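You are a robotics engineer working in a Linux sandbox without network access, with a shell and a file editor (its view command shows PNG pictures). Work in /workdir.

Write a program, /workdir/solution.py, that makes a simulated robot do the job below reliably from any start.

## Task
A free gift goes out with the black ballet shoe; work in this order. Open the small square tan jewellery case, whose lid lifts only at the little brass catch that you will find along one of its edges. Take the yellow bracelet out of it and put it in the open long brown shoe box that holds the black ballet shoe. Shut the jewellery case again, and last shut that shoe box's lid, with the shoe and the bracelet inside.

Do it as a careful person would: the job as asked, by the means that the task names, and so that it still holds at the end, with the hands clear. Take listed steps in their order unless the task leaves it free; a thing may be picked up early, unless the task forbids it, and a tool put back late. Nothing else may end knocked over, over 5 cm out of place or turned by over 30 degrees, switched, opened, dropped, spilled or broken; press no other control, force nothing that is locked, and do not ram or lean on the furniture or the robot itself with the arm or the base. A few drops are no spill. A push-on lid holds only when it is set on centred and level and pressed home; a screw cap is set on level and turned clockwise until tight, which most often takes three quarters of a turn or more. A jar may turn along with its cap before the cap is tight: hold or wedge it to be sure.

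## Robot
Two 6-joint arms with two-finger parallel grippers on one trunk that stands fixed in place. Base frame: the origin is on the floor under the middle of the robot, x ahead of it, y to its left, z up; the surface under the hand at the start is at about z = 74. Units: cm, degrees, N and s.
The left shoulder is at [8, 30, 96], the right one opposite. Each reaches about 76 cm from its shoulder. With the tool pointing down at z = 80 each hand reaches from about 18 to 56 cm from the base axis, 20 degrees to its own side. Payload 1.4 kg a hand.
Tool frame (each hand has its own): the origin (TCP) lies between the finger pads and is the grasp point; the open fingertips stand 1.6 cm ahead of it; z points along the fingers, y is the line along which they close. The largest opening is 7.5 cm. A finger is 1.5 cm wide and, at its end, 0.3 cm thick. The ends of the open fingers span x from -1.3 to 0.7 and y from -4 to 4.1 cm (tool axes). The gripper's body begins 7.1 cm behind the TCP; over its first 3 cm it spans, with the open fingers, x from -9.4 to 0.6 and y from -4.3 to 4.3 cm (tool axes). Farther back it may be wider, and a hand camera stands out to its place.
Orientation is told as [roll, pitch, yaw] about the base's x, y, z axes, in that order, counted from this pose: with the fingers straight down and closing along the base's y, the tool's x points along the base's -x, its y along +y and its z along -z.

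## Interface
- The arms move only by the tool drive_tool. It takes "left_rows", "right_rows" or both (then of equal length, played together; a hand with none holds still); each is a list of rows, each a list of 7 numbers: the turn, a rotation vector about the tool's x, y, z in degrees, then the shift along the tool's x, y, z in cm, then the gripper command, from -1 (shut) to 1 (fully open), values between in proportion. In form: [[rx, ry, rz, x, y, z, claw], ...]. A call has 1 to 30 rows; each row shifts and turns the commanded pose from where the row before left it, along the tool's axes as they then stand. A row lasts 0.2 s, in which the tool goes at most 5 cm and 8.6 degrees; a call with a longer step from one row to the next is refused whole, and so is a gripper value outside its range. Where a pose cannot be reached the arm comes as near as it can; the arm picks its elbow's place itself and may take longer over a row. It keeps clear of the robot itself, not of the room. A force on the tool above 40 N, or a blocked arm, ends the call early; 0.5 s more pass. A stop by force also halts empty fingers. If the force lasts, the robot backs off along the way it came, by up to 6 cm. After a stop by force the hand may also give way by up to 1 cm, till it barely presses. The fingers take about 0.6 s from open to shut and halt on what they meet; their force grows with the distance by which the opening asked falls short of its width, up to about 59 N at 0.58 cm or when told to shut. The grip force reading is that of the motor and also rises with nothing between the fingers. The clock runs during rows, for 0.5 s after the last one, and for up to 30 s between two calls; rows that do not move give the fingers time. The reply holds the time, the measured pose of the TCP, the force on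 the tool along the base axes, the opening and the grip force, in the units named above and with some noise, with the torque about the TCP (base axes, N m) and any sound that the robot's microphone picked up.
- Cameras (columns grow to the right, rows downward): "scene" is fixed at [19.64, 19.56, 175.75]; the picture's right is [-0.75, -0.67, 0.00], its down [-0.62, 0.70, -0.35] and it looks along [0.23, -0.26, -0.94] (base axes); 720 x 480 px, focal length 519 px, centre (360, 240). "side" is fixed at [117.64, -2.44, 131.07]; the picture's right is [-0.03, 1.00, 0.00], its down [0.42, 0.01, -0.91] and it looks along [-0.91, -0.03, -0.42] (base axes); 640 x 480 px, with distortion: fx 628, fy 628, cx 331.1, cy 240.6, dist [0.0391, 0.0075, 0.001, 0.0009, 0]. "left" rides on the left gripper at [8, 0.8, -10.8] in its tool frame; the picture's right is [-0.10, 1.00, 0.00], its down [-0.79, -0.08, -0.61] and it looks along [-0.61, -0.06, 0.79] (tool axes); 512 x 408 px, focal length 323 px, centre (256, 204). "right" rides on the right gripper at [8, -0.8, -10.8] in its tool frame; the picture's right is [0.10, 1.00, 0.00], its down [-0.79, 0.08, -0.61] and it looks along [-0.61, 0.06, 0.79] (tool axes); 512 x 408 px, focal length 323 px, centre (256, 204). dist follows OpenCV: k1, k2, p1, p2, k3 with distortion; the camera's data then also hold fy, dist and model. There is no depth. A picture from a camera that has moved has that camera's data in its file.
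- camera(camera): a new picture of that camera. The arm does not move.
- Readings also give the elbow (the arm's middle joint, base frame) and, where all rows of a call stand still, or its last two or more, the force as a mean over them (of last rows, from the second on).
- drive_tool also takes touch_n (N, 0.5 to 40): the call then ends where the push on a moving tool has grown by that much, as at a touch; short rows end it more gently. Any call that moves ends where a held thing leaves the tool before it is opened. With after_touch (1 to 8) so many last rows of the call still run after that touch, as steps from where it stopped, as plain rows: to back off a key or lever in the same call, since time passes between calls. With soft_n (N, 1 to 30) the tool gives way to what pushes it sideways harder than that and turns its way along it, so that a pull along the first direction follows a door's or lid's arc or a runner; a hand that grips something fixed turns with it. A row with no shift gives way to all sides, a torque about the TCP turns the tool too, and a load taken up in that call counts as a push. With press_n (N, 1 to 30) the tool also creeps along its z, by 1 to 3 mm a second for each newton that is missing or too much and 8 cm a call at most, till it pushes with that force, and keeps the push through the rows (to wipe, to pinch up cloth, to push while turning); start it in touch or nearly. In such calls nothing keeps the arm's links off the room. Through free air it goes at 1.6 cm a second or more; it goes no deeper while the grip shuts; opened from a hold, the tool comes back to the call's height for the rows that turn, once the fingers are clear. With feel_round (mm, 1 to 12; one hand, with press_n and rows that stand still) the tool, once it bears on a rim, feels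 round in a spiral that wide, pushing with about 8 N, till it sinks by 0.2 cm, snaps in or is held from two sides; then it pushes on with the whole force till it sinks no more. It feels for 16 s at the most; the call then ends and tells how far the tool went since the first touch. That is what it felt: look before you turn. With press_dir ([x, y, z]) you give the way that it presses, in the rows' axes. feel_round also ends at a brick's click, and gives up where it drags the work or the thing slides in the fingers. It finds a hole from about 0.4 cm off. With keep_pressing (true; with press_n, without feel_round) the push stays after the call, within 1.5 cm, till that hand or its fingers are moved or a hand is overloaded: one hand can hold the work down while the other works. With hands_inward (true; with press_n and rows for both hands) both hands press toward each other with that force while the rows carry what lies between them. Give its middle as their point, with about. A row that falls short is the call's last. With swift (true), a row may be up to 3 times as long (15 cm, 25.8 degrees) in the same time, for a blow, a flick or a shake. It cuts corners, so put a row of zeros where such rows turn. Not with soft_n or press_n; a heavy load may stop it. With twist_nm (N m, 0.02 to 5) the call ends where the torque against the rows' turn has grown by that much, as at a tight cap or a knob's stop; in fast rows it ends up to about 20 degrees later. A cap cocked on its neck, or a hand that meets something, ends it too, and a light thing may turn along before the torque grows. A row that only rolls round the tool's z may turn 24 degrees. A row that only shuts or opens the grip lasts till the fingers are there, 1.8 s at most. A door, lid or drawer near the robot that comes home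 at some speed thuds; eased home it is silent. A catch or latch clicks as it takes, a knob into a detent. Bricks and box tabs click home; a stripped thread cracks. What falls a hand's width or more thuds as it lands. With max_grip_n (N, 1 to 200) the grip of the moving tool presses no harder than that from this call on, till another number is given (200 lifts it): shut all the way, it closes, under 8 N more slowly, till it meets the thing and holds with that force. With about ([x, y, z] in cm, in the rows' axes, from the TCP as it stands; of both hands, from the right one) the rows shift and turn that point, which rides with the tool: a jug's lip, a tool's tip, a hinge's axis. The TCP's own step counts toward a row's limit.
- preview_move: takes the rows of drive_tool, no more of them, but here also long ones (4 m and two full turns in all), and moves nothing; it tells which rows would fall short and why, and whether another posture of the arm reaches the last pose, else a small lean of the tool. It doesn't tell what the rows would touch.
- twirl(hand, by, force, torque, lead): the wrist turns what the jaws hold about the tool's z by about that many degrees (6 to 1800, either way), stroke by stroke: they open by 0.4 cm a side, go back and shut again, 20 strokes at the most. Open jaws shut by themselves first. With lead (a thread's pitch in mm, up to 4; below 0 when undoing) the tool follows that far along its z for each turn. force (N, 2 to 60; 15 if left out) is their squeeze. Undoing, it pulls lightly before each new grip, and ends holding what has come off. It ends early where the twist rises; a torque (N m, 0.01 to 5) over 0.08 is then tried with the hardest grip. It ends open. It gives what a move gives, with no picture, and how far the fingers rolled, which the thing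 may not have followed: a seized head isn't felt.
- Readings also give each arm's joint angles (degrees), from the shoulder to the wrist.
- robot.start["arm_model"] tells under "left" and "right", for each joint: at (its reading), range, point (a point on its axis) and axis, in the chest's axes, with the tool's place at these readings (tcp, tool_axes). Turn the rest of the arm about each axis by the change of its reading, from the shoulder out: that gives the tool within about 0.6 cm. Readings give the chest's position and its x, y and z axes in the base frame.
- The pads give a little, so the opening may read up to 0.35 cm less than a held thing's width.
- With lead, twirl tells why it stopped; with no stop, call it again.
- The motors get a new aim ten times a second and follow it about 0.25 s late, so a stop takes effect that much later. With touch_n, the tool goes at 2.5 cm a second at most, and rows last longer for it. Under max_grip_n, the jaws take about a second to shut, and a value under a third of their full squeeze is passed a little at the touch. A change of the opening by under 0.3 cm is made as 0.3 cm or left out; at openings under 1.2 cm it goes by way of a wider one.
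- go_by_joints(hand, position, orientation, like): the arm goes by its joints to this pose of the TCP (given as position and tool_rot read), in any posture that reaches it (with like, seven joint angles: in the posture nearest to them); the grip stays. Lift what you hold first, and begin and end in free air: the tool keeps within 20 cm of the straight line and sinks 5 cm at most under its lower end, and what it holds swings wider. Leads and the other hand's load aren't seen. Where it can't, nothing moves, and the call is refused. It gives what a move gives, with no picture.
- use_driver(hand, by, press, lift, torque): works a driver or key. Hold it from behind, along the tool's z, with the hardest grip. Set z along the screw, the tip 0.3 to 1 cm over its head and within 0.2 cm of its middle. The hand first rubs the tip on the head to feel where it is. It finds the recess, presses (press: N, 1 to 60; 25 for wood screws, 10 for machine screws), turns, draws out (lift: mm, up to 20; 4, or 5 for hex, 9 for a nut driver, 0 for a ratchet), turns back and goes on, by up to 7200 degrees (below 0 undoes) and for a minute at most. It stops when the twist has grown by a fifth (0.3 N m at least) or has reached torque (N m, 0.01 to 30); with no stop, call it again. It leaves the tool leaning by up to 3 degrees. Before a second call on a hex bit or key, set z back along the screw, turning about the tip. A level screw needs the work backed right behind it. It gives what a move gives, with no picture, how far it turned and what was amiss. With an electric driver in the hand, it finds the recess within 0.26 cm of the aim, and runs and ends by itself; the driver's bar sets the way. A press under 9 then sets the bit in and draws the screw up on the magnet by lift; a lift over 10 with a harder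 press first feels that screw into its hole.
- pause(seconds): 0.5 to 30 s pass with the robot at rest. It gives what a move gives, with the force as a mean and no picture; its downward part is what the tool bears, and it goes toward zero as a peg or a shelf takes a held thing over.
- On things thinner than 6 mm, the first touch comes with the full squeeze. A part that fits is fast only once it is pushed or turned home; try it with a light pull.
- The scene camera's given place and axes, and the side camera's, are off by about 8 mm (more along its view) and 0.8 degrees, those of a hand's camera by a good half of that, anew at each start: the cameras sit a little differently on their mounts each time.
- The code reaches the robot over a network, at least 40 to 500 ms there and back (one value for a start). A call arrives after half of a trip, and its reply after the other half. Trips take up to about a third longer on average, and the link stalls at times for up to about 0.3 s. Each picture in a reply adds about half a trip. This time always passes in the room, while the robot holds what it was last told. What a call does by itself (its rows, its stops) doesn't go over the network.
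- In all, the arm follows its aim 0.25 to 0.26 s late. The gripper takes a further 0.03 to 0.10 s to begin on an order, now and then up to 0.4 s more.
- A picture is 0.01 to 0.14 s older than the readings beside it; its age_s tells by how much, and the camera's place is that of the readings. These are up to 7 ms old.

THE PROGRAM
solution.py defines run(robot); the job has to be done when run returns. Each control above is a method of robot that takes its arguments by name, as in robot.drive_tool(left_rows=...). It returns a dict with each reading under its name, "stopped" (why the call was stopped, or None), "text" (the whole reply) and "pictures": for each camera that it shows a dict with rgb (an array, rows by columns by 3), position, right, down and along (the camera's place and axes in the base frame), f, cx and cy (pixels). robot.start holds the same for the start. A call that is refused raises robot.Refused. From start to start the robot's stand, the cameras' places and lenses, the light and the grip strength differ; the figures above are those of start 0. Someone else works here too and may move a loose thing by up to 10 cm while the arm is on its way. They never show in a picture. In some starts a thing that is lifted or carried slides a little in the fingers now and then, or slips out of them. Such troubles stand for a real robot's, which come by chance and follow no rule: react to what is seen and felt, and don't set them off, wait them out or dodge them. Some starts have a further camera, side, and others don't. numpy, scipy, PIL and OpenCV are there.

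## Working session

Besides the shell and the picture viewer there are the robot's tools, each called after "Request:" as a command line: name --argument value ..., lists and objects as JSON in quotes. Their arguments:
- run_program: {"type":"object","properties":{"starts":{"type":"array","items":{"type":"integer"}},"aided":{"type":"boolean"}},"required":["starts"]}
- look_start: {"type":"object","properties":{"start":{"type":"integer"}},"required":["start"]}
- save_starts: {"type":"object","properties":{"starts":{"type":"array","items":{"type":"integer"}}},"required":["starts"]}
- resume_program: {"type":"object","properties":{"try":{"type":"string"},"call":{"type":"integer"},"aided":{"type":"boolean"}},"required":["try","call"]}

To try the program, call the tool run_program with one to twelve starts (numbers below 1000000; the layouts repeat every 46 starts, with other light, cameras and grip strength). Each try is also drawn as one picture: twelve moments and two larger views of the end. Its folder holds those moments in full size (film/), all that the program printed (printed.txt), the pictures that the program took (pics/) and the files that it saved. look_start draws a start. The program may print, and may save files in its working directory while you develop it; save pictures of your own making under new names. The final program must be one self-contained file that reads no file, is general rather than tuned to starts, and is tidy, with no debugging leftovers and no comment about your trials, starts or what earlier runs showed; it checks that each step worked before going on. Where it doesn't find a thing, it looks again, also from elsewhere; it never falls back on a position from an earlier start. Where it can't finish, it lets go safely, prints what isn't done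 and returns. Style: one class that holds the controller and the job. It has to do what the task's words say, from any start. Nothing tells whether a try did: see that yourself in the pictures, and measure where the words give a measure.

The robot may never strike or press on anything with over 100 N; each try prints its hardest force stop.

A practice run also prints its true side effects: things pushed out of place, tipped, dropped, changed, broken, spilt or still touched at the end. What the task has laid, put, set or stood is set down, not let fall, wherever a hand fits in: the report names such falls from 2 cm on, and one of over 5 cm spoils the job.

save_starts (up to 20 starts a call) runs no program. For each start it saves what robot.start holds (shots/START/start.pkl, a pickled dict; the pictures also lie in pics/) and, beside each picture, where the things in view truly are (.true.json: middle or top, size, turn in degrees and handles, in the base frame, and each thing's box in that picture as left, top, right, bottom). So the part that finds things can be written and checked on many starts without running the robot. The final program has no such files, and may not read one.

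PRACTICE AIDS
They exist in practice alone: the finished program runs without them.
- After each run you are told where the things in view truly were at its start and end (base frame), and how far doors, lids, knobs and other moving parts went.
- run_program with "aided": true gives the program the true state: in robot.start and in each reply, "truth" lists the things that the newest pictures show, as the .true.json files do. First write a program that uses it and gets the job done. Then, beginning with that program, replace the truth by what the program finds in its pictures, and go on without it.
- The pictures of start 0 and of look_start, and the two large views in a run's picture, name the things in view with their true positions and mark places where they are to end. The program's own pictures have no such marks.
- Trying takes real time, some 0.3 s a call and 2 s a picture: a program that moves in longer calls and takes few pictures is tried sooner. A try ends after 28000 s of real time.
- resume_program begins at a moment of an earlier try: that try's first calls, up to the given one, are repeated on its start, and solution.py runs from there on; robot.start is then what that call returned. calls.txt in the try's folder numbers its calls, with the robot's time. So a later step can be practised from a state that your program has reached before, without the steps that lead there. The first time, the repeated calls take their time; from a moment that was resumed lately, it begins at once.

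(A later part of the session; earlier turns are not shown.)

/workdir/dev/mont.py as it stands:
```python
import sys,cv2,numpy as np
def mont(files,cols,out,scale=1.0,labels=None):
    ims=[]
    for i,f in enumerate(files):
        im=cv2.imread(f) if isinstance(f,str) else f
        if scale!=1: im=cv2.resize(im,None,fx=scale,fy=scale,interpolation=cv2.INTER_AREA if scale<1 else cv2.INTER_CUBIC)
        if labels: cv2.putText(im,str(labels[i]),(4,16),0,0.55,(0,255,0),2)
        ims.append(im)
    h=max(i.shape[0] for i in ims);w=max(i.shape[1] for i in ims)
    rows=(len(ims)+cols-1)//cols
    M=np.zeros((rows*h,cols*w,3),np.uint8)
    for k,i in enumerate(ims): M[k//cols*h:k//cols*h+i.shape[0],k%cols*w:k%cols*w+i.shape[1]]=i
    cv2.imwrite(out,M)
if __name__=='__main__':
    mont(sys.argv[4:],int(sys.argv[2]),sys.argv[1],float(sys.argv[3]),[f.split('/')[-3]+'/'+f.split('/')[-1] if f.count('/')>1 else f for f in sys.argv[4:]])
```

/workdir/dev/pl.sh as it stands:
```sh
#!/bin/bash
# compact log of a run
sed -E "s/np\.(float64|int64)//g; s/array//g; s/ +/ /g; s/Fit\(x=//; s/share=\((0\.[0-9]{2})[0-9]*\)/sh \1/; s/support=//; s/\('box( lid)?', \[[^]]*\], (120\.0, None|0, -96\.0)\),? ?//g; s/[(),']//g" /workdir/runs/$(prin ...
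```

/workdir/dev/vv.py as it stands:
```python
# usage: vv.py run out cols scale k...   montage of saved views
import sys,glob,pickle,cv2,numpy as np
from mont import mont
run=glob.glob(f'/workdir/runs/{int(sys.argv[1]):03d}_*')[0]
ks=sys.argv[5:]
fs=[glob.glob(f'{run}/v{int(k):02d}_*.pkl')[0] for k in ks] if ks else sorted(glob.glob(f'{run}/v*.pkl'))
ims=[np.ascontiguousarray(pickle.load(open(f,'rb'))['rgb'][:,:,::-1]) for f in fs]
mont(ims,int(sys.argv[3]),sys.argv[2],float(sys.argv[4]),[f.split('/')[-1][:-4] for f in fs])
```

```bash
cd /workdir; dev/pl.sh 8 | grep -v "fit_case" | sed -E 's/case lid \[[^]]*\]/lid/; s/box lid \[[^]]*\]/boxlid/; s/ None//g' | awk '/push_case_open/{p=1} p' | head -125 | cut -c1-170
```

```text
== push_case_open
 #29 t40.9 r p [ 51.01 -20.45 91.85] err [ 0.14 -0.15 -0.42] [-0.2 0.8 0. ] F [3.0 0.7 0.1] w 0.0 40.5 
 #30 t43.4 r p [ 53.22 -24.55 85.18] err [ 0.01 -0.14 0.2 ] [-0.7 0.1 0.1] F [-6.9 2.5 0.4] w 0.0 40.9 
 #31 t44.6 r p [ 53.61 -21.63 82.01] err [ 0.4 -0.22 0.73] [-0.7 -1. 0.3] F [-5.5 -0.2 1.1] w 0.0 40.6 
 #32 t49.9 r p [ 53.17 -10.84 85.02] err [-0.02 -0.31 -0.45] [-0. 0.6 -0.1] F [5.4 -1.2 -2.2] w 0.0 40.4 
 #33 t51.2 r p [ 53.08 -15.69 87.55] err [-0.12 -0.16 -0.92] [-0.6 1.2 -0.2] F [3.4 0.6 -1.4] w 0.0 40.8 
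== check_case
 #34 t53.9 r p [ 51.22 -21.25 91.85] err [ 0.15 -0.08 -0.55] [-0. 0.6 0.3] F [10.4 2.6 1.5] w 7.5 0.1 
 VIEW 10 #35 right [lid 82.8 bracelet [53.1 -13.4 74.9] 0 -88.0 case [53.1 -13.4 75.4] 0 2.0 ]
 -> track_case True
== push_case_open
 #36 t57.2 r p [ 51.17 -21.23 91.85] err [ 0.1 -0.06 -0.55] [0.1 0.6 0. ] F [6.0 1.0 0.9] w 0.0 41.1 
 #37 t59.7 r p [ 53.19 -16.16 88.66] err [-0.08 -0.01 0.37] [-0.4 -0.1 -0.3] F [-10.7 1.6 -0.2] w 0.0 40.7 
 #38 t60.9 r p [ 53.52 -13.33 85.2 ] err [ 0.29 -0.18 0.61] [-0. -0.9 0. ] F [1.9 -0.6 1.2] w 0.0 40.6 
 #39 t63.2 r p [53.11 -9.41 85.36] err [-0.07 -0.35 0.09] [ 0.1 0.3 -0.1] F [-3.1 -1.0 0.2] w 0.0 40.5 
 #40 t64.5 r p [ 52.84 -14.05 86.94] err [-0.4 -0.07 -1.32] [-0.7 1.5 -0.3] F [-0.2 1.0 -2.9] w 0.0 40.3 
== check_case
 #41 t67.1 r p [ 51.57 -19.68 91.53] err [ 0.39 -0.08 -0.67] [0. 0.5 0.1] F [9.7 2.8 0.4] w 7.5 0.1 
 VIEW 11 #42 right [lid 92.0 bracelet [53.1 -13.4 74.9] 0 -88.0 case [53.1 -13.4 75.4] 0 2.0 ]
 -> track_case True
== pick_bracelet
 VIEW 12 #43 right [lid 92.0 bracelet [53.1 -13.4 74.9] 0 -88.0 case [53.1 -13.4 75.4] 0 2.0 ]
 -> search_ring [ 53.13 -14.06 74.69]
 #44 t73.5 r p [ 49.27 -17.31 90.23] err [-0.02 0.06 -0.45] [-0. 0.8 0.6] F [6.1 2.8 0.9] w 4.99 0.1 
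 #45 t75.0 r p [ 50.75 -16.45 83.44] err [ 0.27 -0.3 0.76] [ 0.4 -0.5 0.3] F [0.3 0.5 2.6] w 4.99 0.1 
 settle 1 [-0.07 -0.02 -0. ]
 VIEW 13 #47 right [lid 92.0 bracelet [53.1 -13.4 74.9] 0 -88.0 case [53.1 -13.4 75.4] 0 2.0 ]
ring [ 53.41 -13.84 74.4 ] 0.8055555555555556
 #48 t77.5 r p [ 51.01 -16.05 79.76] err [ 0.25 -0.12 0.87] [ 0.4 -0.5 -0. ] F [0.0 -1.1 1.8] w 4.99 0.0 
 settle 1 [-0.01 -0.13 0.12]
 VIEW 14 #50 right [lid 92.0 bracelet [53.1 -13.4 74.9] 0 -88.0 case [53.1 -13.4 75.4] 0 2.0 ]
ring [ 53.46 -13.76 74.45] 0.6666666666666666
 #51 t80.3 r p [ 50.96 -15.99 79.13] err [ 0.08 -0.21 0.49] [0.2 0. 0. ] F [-4.0 -2.2 0.9] w 2.21 0.1 
 settle 4 [-0.02 0. -0.06]
 #56 t85.1 r p [ 51.08 -15.82 77.35] err [ 0.13 -0.11 0.41] [-0. -0.1 -0. ] F [5.5 2.5 -0.4] w 2.21 0.1 
 settle 3 [ 0.01 0. -0.03]
 VIEW 15 #60 right [lid 92.0 bracelet [53.1 -13.4 74.9] 0 -88.0 case [53.1 -13.4 75.4] 0 2.0 ]
 #61 t89.2 r p [ 51.06 -15.72 76.14] err [-0.03 -0.15 0.5 ] [-0.1 0.1 -0. ] F [1.2 0.6 0.2] w 2.21 0.1 
 settle 5 [0.15 0.01 0.26]
 VIEW 16 #67 right [lid 92.0 bracelet [53.1 -13.4 74.9] 0 -88.0 case [53.1 -13.4 75.4] 0 2.0 ]
 #68 t97.1 r p [ 51.18 -15.62 75.9 ] err [ 0.53 -0.29 1.53] [-0.2 -1.1 0.2] F [1.7 0.6 4.6] w 0.93 31.3 
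 VIEW 17 #69 right [lid 92.0 bracelet [53.5 -13.7 74.9] 0 -97.0 case [53.1 -13.4 75.4] 0 2.0 ]
 #70 t99.2 r p [ 50.23 -15.88 77.46] err [-0.42 -0.55 -0.91] [-0.7 1.2 0.3] F [-0.4 -0.4 -3.4] w 0.93 30.6 
 VIEW 18 #71 right [lid 92.0 bracelet [52.5 -14.0 76.3] 2 -97.0 case [53.1 -13.4 75.4] 0 2.0 ]
 #72 t101.3 r p [ 49.04 -16.77 89.49] err [-0.21 -0.01 -0.88] [-0.6 1.1 0.1] F [2.4 2.1 -2.2] w 0.93 31.1 
== hand_over
 VIEW 19 #73 right [lid 92.0 bracelet [51.2 -14.6 88.2] 2 -97.0 case [53.1 -13.4 75.4] 0 2.0 ]
held [0.19 2.92 1.48] [-0.07 2.94 1.43] [-0.34 0.01 -0.94] 0.6440677966101694
 #74 t104.8 l p [ 35.58 16.11 106.79] err [ 0.09 0.1 -0.08] [0.4 0.3 0.2] F [0.7 -0.4 -0.2] w 4.99 0.1 
 TEXT [heard: thud stopped in row 12 right hand: the held thing left the tool; the commanded pose is now the measured one]
 #75 t108.3 r p [45.9 -4.35 97.43] err [0. 0. 0.] [0. 0. 0.] F [0.0 -0.1 -0.1] w 0.0 14.8 stopped in row 12 right hand: the held thing left the tool; the commanded pose i
 settle 4 [-0.11 0.14 -0.03]
 VIEW 20 #80 right [lid 92.0 case [53.1 -13.4 75.4] 0 2.0]
 #81 t113.9 l p [ 37.53 12.21 105.53] err [-0.1 0.2 0.41] [ 0.2 -0.1 -0.1] F [-2.4 1.0 0.1] w 4.99 0.0 
 settle 1 [0.08 0.04 0.11]
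 VIEW 21 #83 left [lid 92.0 case [53.1 -13.4 75.4] 0 2.0]
left sees [ 42.23 3.3 101.62] [ 42.23 3.3  101.62] [[ 0.33 -0.9  -0.28]
 [ 0.76 0.43 -0.49]
 [ 0.56 -0.05 0.83]] 0.0
 #84 t116.4 l p [ 39.01 9.07 103.67] err [-0.28 0.42 -0.06] [ 0.3 0.7 -0. ] F [-2.4 0.7 -0.6] w 4.99 0.0 
 settle 4 [ 0.16 -0.03 0. ]
 VIEW 22 #89 left [lid 92.0 case [53.1 -13.4 75.4] 0 2.0]
left sees [ 42.23 3.3 101.62] [ 42.23 3.3  101.62] [[ 0.33 -0.9  -0.28]
 [ 0.76 0.43 -0.49]
 [ 0.56 -0.05 0.83]] 0.0
 #90 t121.7 l p [ 40.19 6.44 102.33] err [-0.35 0.31 -0.36] [ 0.5 0.7 -0.1] F [-3.1 1.1 0.2] w 4.99 0.1 
 settle 1 [-0.04 0.1 -0.05]
 VIEW 23 #92 left [lid 92.0 case [53.1 -13.4 75.4] 0 2.0]
 VIEW 24 #93 right [lid 92.0 case [53.1 -13.4 75.4] 0 2.0]
 #94 t127.1 l p [ 40.65 6.18 102.66] err [-0.17 0.3 -0.31] [ 0.5 0.8 -0. ] F [-2.3 1.2 -0.6] w 0.0 31.1 
 VIEW 25 #95 left [lid 92.0 case [53.1 -13.4 75.4] 0 2.0]
 VIEW 26 #96 right [lid 92.0 case [53.1 -13.4 75.4] 0 2.0]
 #97 t129.5 r p [ 42.61 -0.02 101.39] err [ 0.02 0.07 -0.46] [-0.3 0.6 -0.2] F [3.1 2.3 1.3] w 2.59 0.1 
 #98 t130.6 r p [ 40.77 -1.86 104.48] err [0.43 0.41 0.14] [ 0.3 -0.5 -0.1] F [3.3 4.2 1.9] w 2.59 0.0 
 VIEW 27 #99 left [lid 92.0 case [53.1 -13.4 75.4] 0 2.0]
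 VIEW 28 #100 right [lid 92.0 case [53.1 -13.4 75.4] 0 2.0]
 #101 t133.1 r p [ 40.65 -12.04 104.37] err [0.31 0.23 0.03] [ 0.1 -0.3 -0.1] F [0.8 1.2 -1.4] w 2.59 0.0 
 #102 t136.7 r p [ 51.12 -19.45 92.53] err [ 0.01 -0.07 0.22] [ 0.5 -0.3 -0.2] F [-5.6 -2.3 -1.2] w 7.49 0.1 
 VIEW 29 #103 right [lid 92.0 bracelet [48.1 4.1 74.4] 0 -169.0 case [53.1 -13.4 75.4] 0 2.0 ]
== set_down
lean 15
 #104 t139.9 l p [ 43.48 21.34 104.38] err [ 0.1 0.05 -0.5 ] [0.1 1.1 0. ] F [1.0 -1.4 -0.2] w 0.0 30.9 
 VIEW 30 #105 left [lid 92.0 bracelet [48.1 4.1 74.4] 0 -169.0 case [53.1 -13.4 75.4] 0 2.0 ]
 #106 t143.2 l p [54.55 19.02 93.86] err [0.05 0.09 0.22] [ 0.8 -0.5 0.3] F [1.2 -0.8 0.7] w 0.0 30.0 
 #107 t144.2 l p [54.38 19.03 91.27] err [-0.09 0.36 -0.89] [0.9 1.1 0.2] F [-7.3 0.5 -2.9] w 0.0 31.4 
 settle 1 [0.05 0.17 0.01]
 VIEW 31 #109 left [lid 92.0 bracelet [48.1 4.1 74.4] 0 -169.0 case [53.1 -13.4 75.4] 0 2.0]
 #110 t146.9 l p [54.55 18.02 86. ] err [0.21 0.47 0.24] [ 0.4 0.2 -0.1] F [6.9 -1.1 0.9] w 0.0 30.0 
 settle 4 [ 0.12 -0.04 -0.03]
 VIEW 32 #115 left [lid 92.0 bracelet [48.1 4.1 74.4] 0 -169.0 case [53.1 -13.4 75.4] 0 2.0]
 #116 t153.8 l p [54.19 17.08 81.22] err [-0.05 0.39 0.38] [ 0.2 -0.2 -0. ] F [-10.0 3.0 0.1] w 0.0 30.7 
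 VIEW 33 #117 left [lid 92.0 bracelet [48.1 4.1 74.4] 0 -169.0 case [53.1 -13.4 75.4] 0 2.0]
 settle 2 [ 0.09 0.07 -0.08]
 VIEW 34 #120 left [lid 92.0 bracelet [48.1 4.1 74.4] 0 -169.0 case [53.1 -13.4 75.4] 0 2.0]
 #121 t159.0 l p [54.35 16.82 80.84] err [-0.09 0.59 0.19] [0.2 0.1 0.3] F [0.0 -0.3 -0.2] w 1.9 0.0 
 VIEW 35 #122 left [lid 92.0 bracelet [48.1 4.1 74.4] 0 -169.0 case [53.1 -13.4 75.4] 0 2.0]
 #123 t161.1 l p [53.87 17.4 82.69] err [-0.43 0.19 -1.1 ] [0.6 1.5 0.3] F [4.8 -0.9 -2.2] w 1.9 0.1 
 #124 t162.6 l p [54.52 19.29 93.88] err [0.02 0.36 0.24] [ 0.6 -0.4 0.5] F [-12.3 1.4 -4.0] w 1.9 0.0 
 #125 t165.2 l p [ 34.62 22.49 103.24] err [ 0.39 -0.01 -0.25] [-0.1 0.4 0. ] F [6.9 -0.3 4.2] w 7.5 0.1 
 VIEW 36 #126 left [lid 92.0 bracelet [48.1 4.1 74.4] 0 -169.0 case [53.1 -13.4 75.4] 0 2.0 ]
== shut_case
== check_case
 #127 t166.5 r p [ 51.14 -19.37 92.55] err [0.03 0.01 0.24] [ 0.5 -0.3 -0.1] F [-2.7 -1.7 -0.8] w 7.49 0.2 
 VIEW 37 #128 right [lid 92.0 bracelet [48.1 4.1 74.4] 0 -169.0 case [53.1 -13.4 75.4] 0 2.0 ]
 -> track_case True
== push_shut
lean 20
 #129 t169.7 r p [ 51.22 -19.42 92.42] err [ 0.11 -0.04 0.11] [ 0.3 -0.3 0.1] F [2.7 1.6 1.0] w 0.0 37.1 
 #130 t173.6 r p [52.56 -9.66 92.51] err [-0.17 -0.28 0.45] [-0.5 -0.1 0.1] F [-13.0 -4.3 -3.3] w 0.0 36.0 
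 #131 t176.1 r p [52.62 -3.57 86.77] err [-0.04 0.31 0.91] [ 0.5 -0.8 0.3] F [-0.9 0.3 1.9] w 0.0 36.0 
 VIEW 38 #132 side [lid 92.0 bracelet [48.1 4.1 74.4] 0 -169.0 case [53.1 -13.4 75.4] 0 2.0 ]
 #133 t179.6 r p [52.54 -9.66 85.77] err [-0.2 0.36 -0.48] [-0.2 0.6 -0.1] F [6.2 2.2 0.4] w 0.0 36.7 
 VIEW 39 #134 side [lid 70.3 bracelet [48.1 4.1 74.4] 0 -169.0 case [53.1 -13.4 75.4] 0 2.0 ]
 #135 t181.9 r p [ 52.56 -12.14 85.18] err [-0.21 0.35 -0.45] [-0.1 0.7 -0. ] F [5.9 3.3 0.5] w 0.0 36.7 
 VIEW 40 #136 side [lid 53.0 bracelet [48.1 4.1 74.4] 0 -169.0 case [53.1 -13.4 75.4] 0 2.0 ]
 #137 t184.2 r p [ 52.63 -14.31 83.88] err [-0.17 0.34 -0.41] [-0.1 0.7 -0. ] F [5.1 2.6 -0.1] w 0.0 37.0 
 VIEW 41 #138 side [lid 34.5 bracelet [48.1 4.1 74.4] 0 -169.0 case [53.1 -13.4 75.4] 0 2.0 ]
 #139 t186.5 r p [ 52.83 -15.99 82.56] err [0.01 0.29 0.22] [ 0. -0.2 -0.1] F [1.1 1.3 0.5] w 0.0 36.8 
 VIEW 42 #140 side [lid 20.6 bracelet [48.1 4.1 74.4] 0 -169.0 case [53.1 -13.4 75.4] 0 2.0 ]
 #141 t188.8 r p [ 53.03 -16.91 80.84] err [0.2 0.33 0.85] [-0. -0.9 -0.1] F [-5.0 0.7 3.3] w 0.0 37.2 
 VIEW 43 #142 side [lid 7.8 bracelet [48.1 4.1 74.4] 0 -169.0 case [53.1 -13.4 75.4] 0 2.0 ]
 #143 t190.5 r p [ 52.98 -16.95 80.1 ] err [0.15 0.37 1.01] [-0. -0.9 -0.1] F [0.3 0.4 1.8] w 0.0 36.8 
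 VIEW 44 #144 side [lid 2.6 bracelet [48.1 4.1 74.4] 0 -169.0 case [53.1 -13.4 75.4] 0 2.0 ]
 TEXT [heard: thud]
 #145 t193.2 r p [ 53.18 -16.78 79.6 ] err [0.35 0.54 0.51] [ 1.3 -1.5 0.2] F [0.9 -0.5 9.9] w 0.0 36.7 
```

```bash
cd /workdir; python3 dev/vv.py 8 dev/m1.png 3 1 13 14 15 16 17 19 29 31 33; dev/pl.sh 8 | grep -v "fit_case" | sed -E 's/case lid \[[^]]*\]/lid/; s/box lid \[[^]]*\]/boxlid/; s/ None//g' | head -48 | cut -c1-170; grep -h "left the tool" runs/008_start2/printed.txt | head -1
```

```text
 VIEW 1 #1 right [lid -0.0 case [53.0 -15.0 75.4] 0 0.0]
 -> calibrate True
 VIEW 2 #2 left [lid -0.0 case [53.0 -15.0 75.4] 0 0.0]
 -> calibrate True
== find_box
 VIEW 3 #3 scene [lid -0.0 case [53.0 -15.0 75.4] 0 0.0]
 -> fit_box [ 45.83 23.14 73.39 4.66 121.27 0.  0. ] sh 0.29 -57
 -> fit_box [ 45.82 21.59 73.92 175.01 121.66 0.  0. ] sh 0.81 87
 -> fit_box [ 45.78 21.61 73.78 -4.92 100.86 0.  0. ] sh 0.61 31
 -> fit_box [ 45.82 21.59 73.92 175.01 121.66 0.  0. ] sh 0.81 87
 -> fit_box [ 45.78 21.61 73.78 -4.92 100.86 0.  0. ] sh 0.61 31
 -> fit_box [ 45.82 21.59 73.92 175.01 121.66 0.  0. ] sh 0.81 87
 #4 t4.5 l p [39.53 30.2 96.87] err [-0.18 -0.11 -0.63] [-0. 1.1 -0. ] F [-2.3 1.1 -3.1] w 7.5 0.2 
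 #5 t6.2 l p [ 31.94 23.04 105.29] err [ 0.45 -0.05 0.14] [-0.4 0. -0.2] F [2.0 0.9 -0.5] w 7.5 0.1 
 VIEW 4 #6 left [lid -0.0 case [53.0 -15.0 75.4] 0 0.0 ]
 -> fit_box [ 47.35 20.84 73.88 173.48 121.77 -0.82 -1.16] sh 0.92 103
 -> fit_box [ 47.35 20.84 73.88 173.48 121.77 -0.82 -1.16] sh 0.92 103
 -> fit_box [ 47.35 20.84 73.88 173.48 121.77 -0.82 -1.16] sh 0.92 103
gap [-8.5 3.9 0.3]
== find_case
 VIEW 5 #7 scene [lid -0.0 case [53.0 -15.0 75.4] 0 0.0 ]
 #8 t11.7 r p [ 53.04 -22.82 91.86] err [ 0.04 -0.07 0.21] [-0.1 -0.2 -0.4] F [9.2 0.4 1.5] w 7.5 0.0 
 VIEW 6 #9 right [lid -0.0 case [53.0 -15.0 75.4] 0 0.0 ]
 -> catch_side -0.9225615394819044
== lift_by_catch
 #10 t14.2 r p [ 53.15 -24.86 86.3 ] err [0.26 0.02 0.53] [-0.4 -0.4 -0. ] F [-5.5 1.7 1.3] w 4.99 0.2 
 #11 t15.4 r p [ 53.23 -23.63 81.78] err [ 0.32 -0.25 0.51] [-0.3 -0.8 0.2] F [0.4 -0.9 1.0] w 4.99 0.1 
 settle 1 [-0.06 -0.09 -0.15]
 VIEW 7 #13 right [lid -0.0 case [53.0 -15.0 75.4] 0 0.0 ]
 -> track_case True
 #14 t17.9 r p [ 53.22 -22.83 78.15] err [ 0.27 -0.28 0.46] [-0.6 -0.9 0. ] F [-5.3 -0.2 2.6] w 4.99 0.0 
 settle 1 [-0.03 0.04 -0.12]
 VIEW 8 #16 right [lid -0.0 bracelet [53.0 -15.0 74.9] 0 -90.0 case [53.0 -15.0 75.4] 0 0.0 ]
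 -> track_case True
 #17 t20.1 r p [ 52.96 -21.44 77.54] err [-0.04 -0.2 0.15] [ 0.1 -0.3 -0.1] F [-8.1 -0.3 2.1] w 4.99 0.0 
 settle 5 [ 0.03 -0.05 -0.04]
 #23 t28.6 r p [ 53.01 -21.1 77.32] err [ 0.19 -0.31 0.15] [-0.3 -0.3 -0.2] F [-3.7 -0.1 0.3] w 2.58 13.1 
 #24 t32.6 r p [ 52.84 -18.04 84.7 ] err [-0.17 -0.04 0.37] [ 0.7 -0. 0.3] F [2.5 0.6 0.0] w 2.58 12.6 
 #25 t34.4 r p [ 52.86 -18.05 84.65] err [-0.15 -0.05 0.32] [ 0.7 -0. 0.3] F [1.4 0.7 1.6] w 4.98 0.0 
 #26 t35.9 r p [ 52.85 -22.77 88.04] err [-0.16 0.23 -0.29] [-0. 0.6 0.2] F [-8.8 -1.9 -1.2] w 4.98 0.1 
== check_case
 #27 t37.7 r p [ 51.08 -20.37 91.89] err [ 0.21 -0.07 -0.38] [ 0.2 0.7 -0. ] F [4.3 0.4 0.2] w 7.47 0.0 
 VIEW 9 #28 right [lid 37.6 bracelet [53.0 -14.6 74.9] 0 -89.0 case [53.0 -14.6 75.4] 0 1.0 ]
 -> track_case True
== push_case_open
 #29 t40.9 r p [ 51.01 -20.45 91.85] err [ 0.14 -0.15 -0.42] [-0.2 0.8 0. ] F [3.0 0.7 0.1] w 0.0 40.5 
 #30 t43.4 r p [ 53.22 -24.55 85.18] err [ 0.01 -0.14 0.2 ] [-0.7 0.1 0.1] F [-6.9 2.5 0.4] w 0.0 40.9 
 #31 t44.6 r p [ 53.61 -21.63 82.01] err [ 0.4 -0.22 0.73] [-0.7 -1. 0.3] F [-5.5 -0.2 1.1] w 0.0 40.6 
    TEXT ['heard: thud', 'stopped in row 12 (right hand): the held thing left the tool; the commanded pose is now the measured one']
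```

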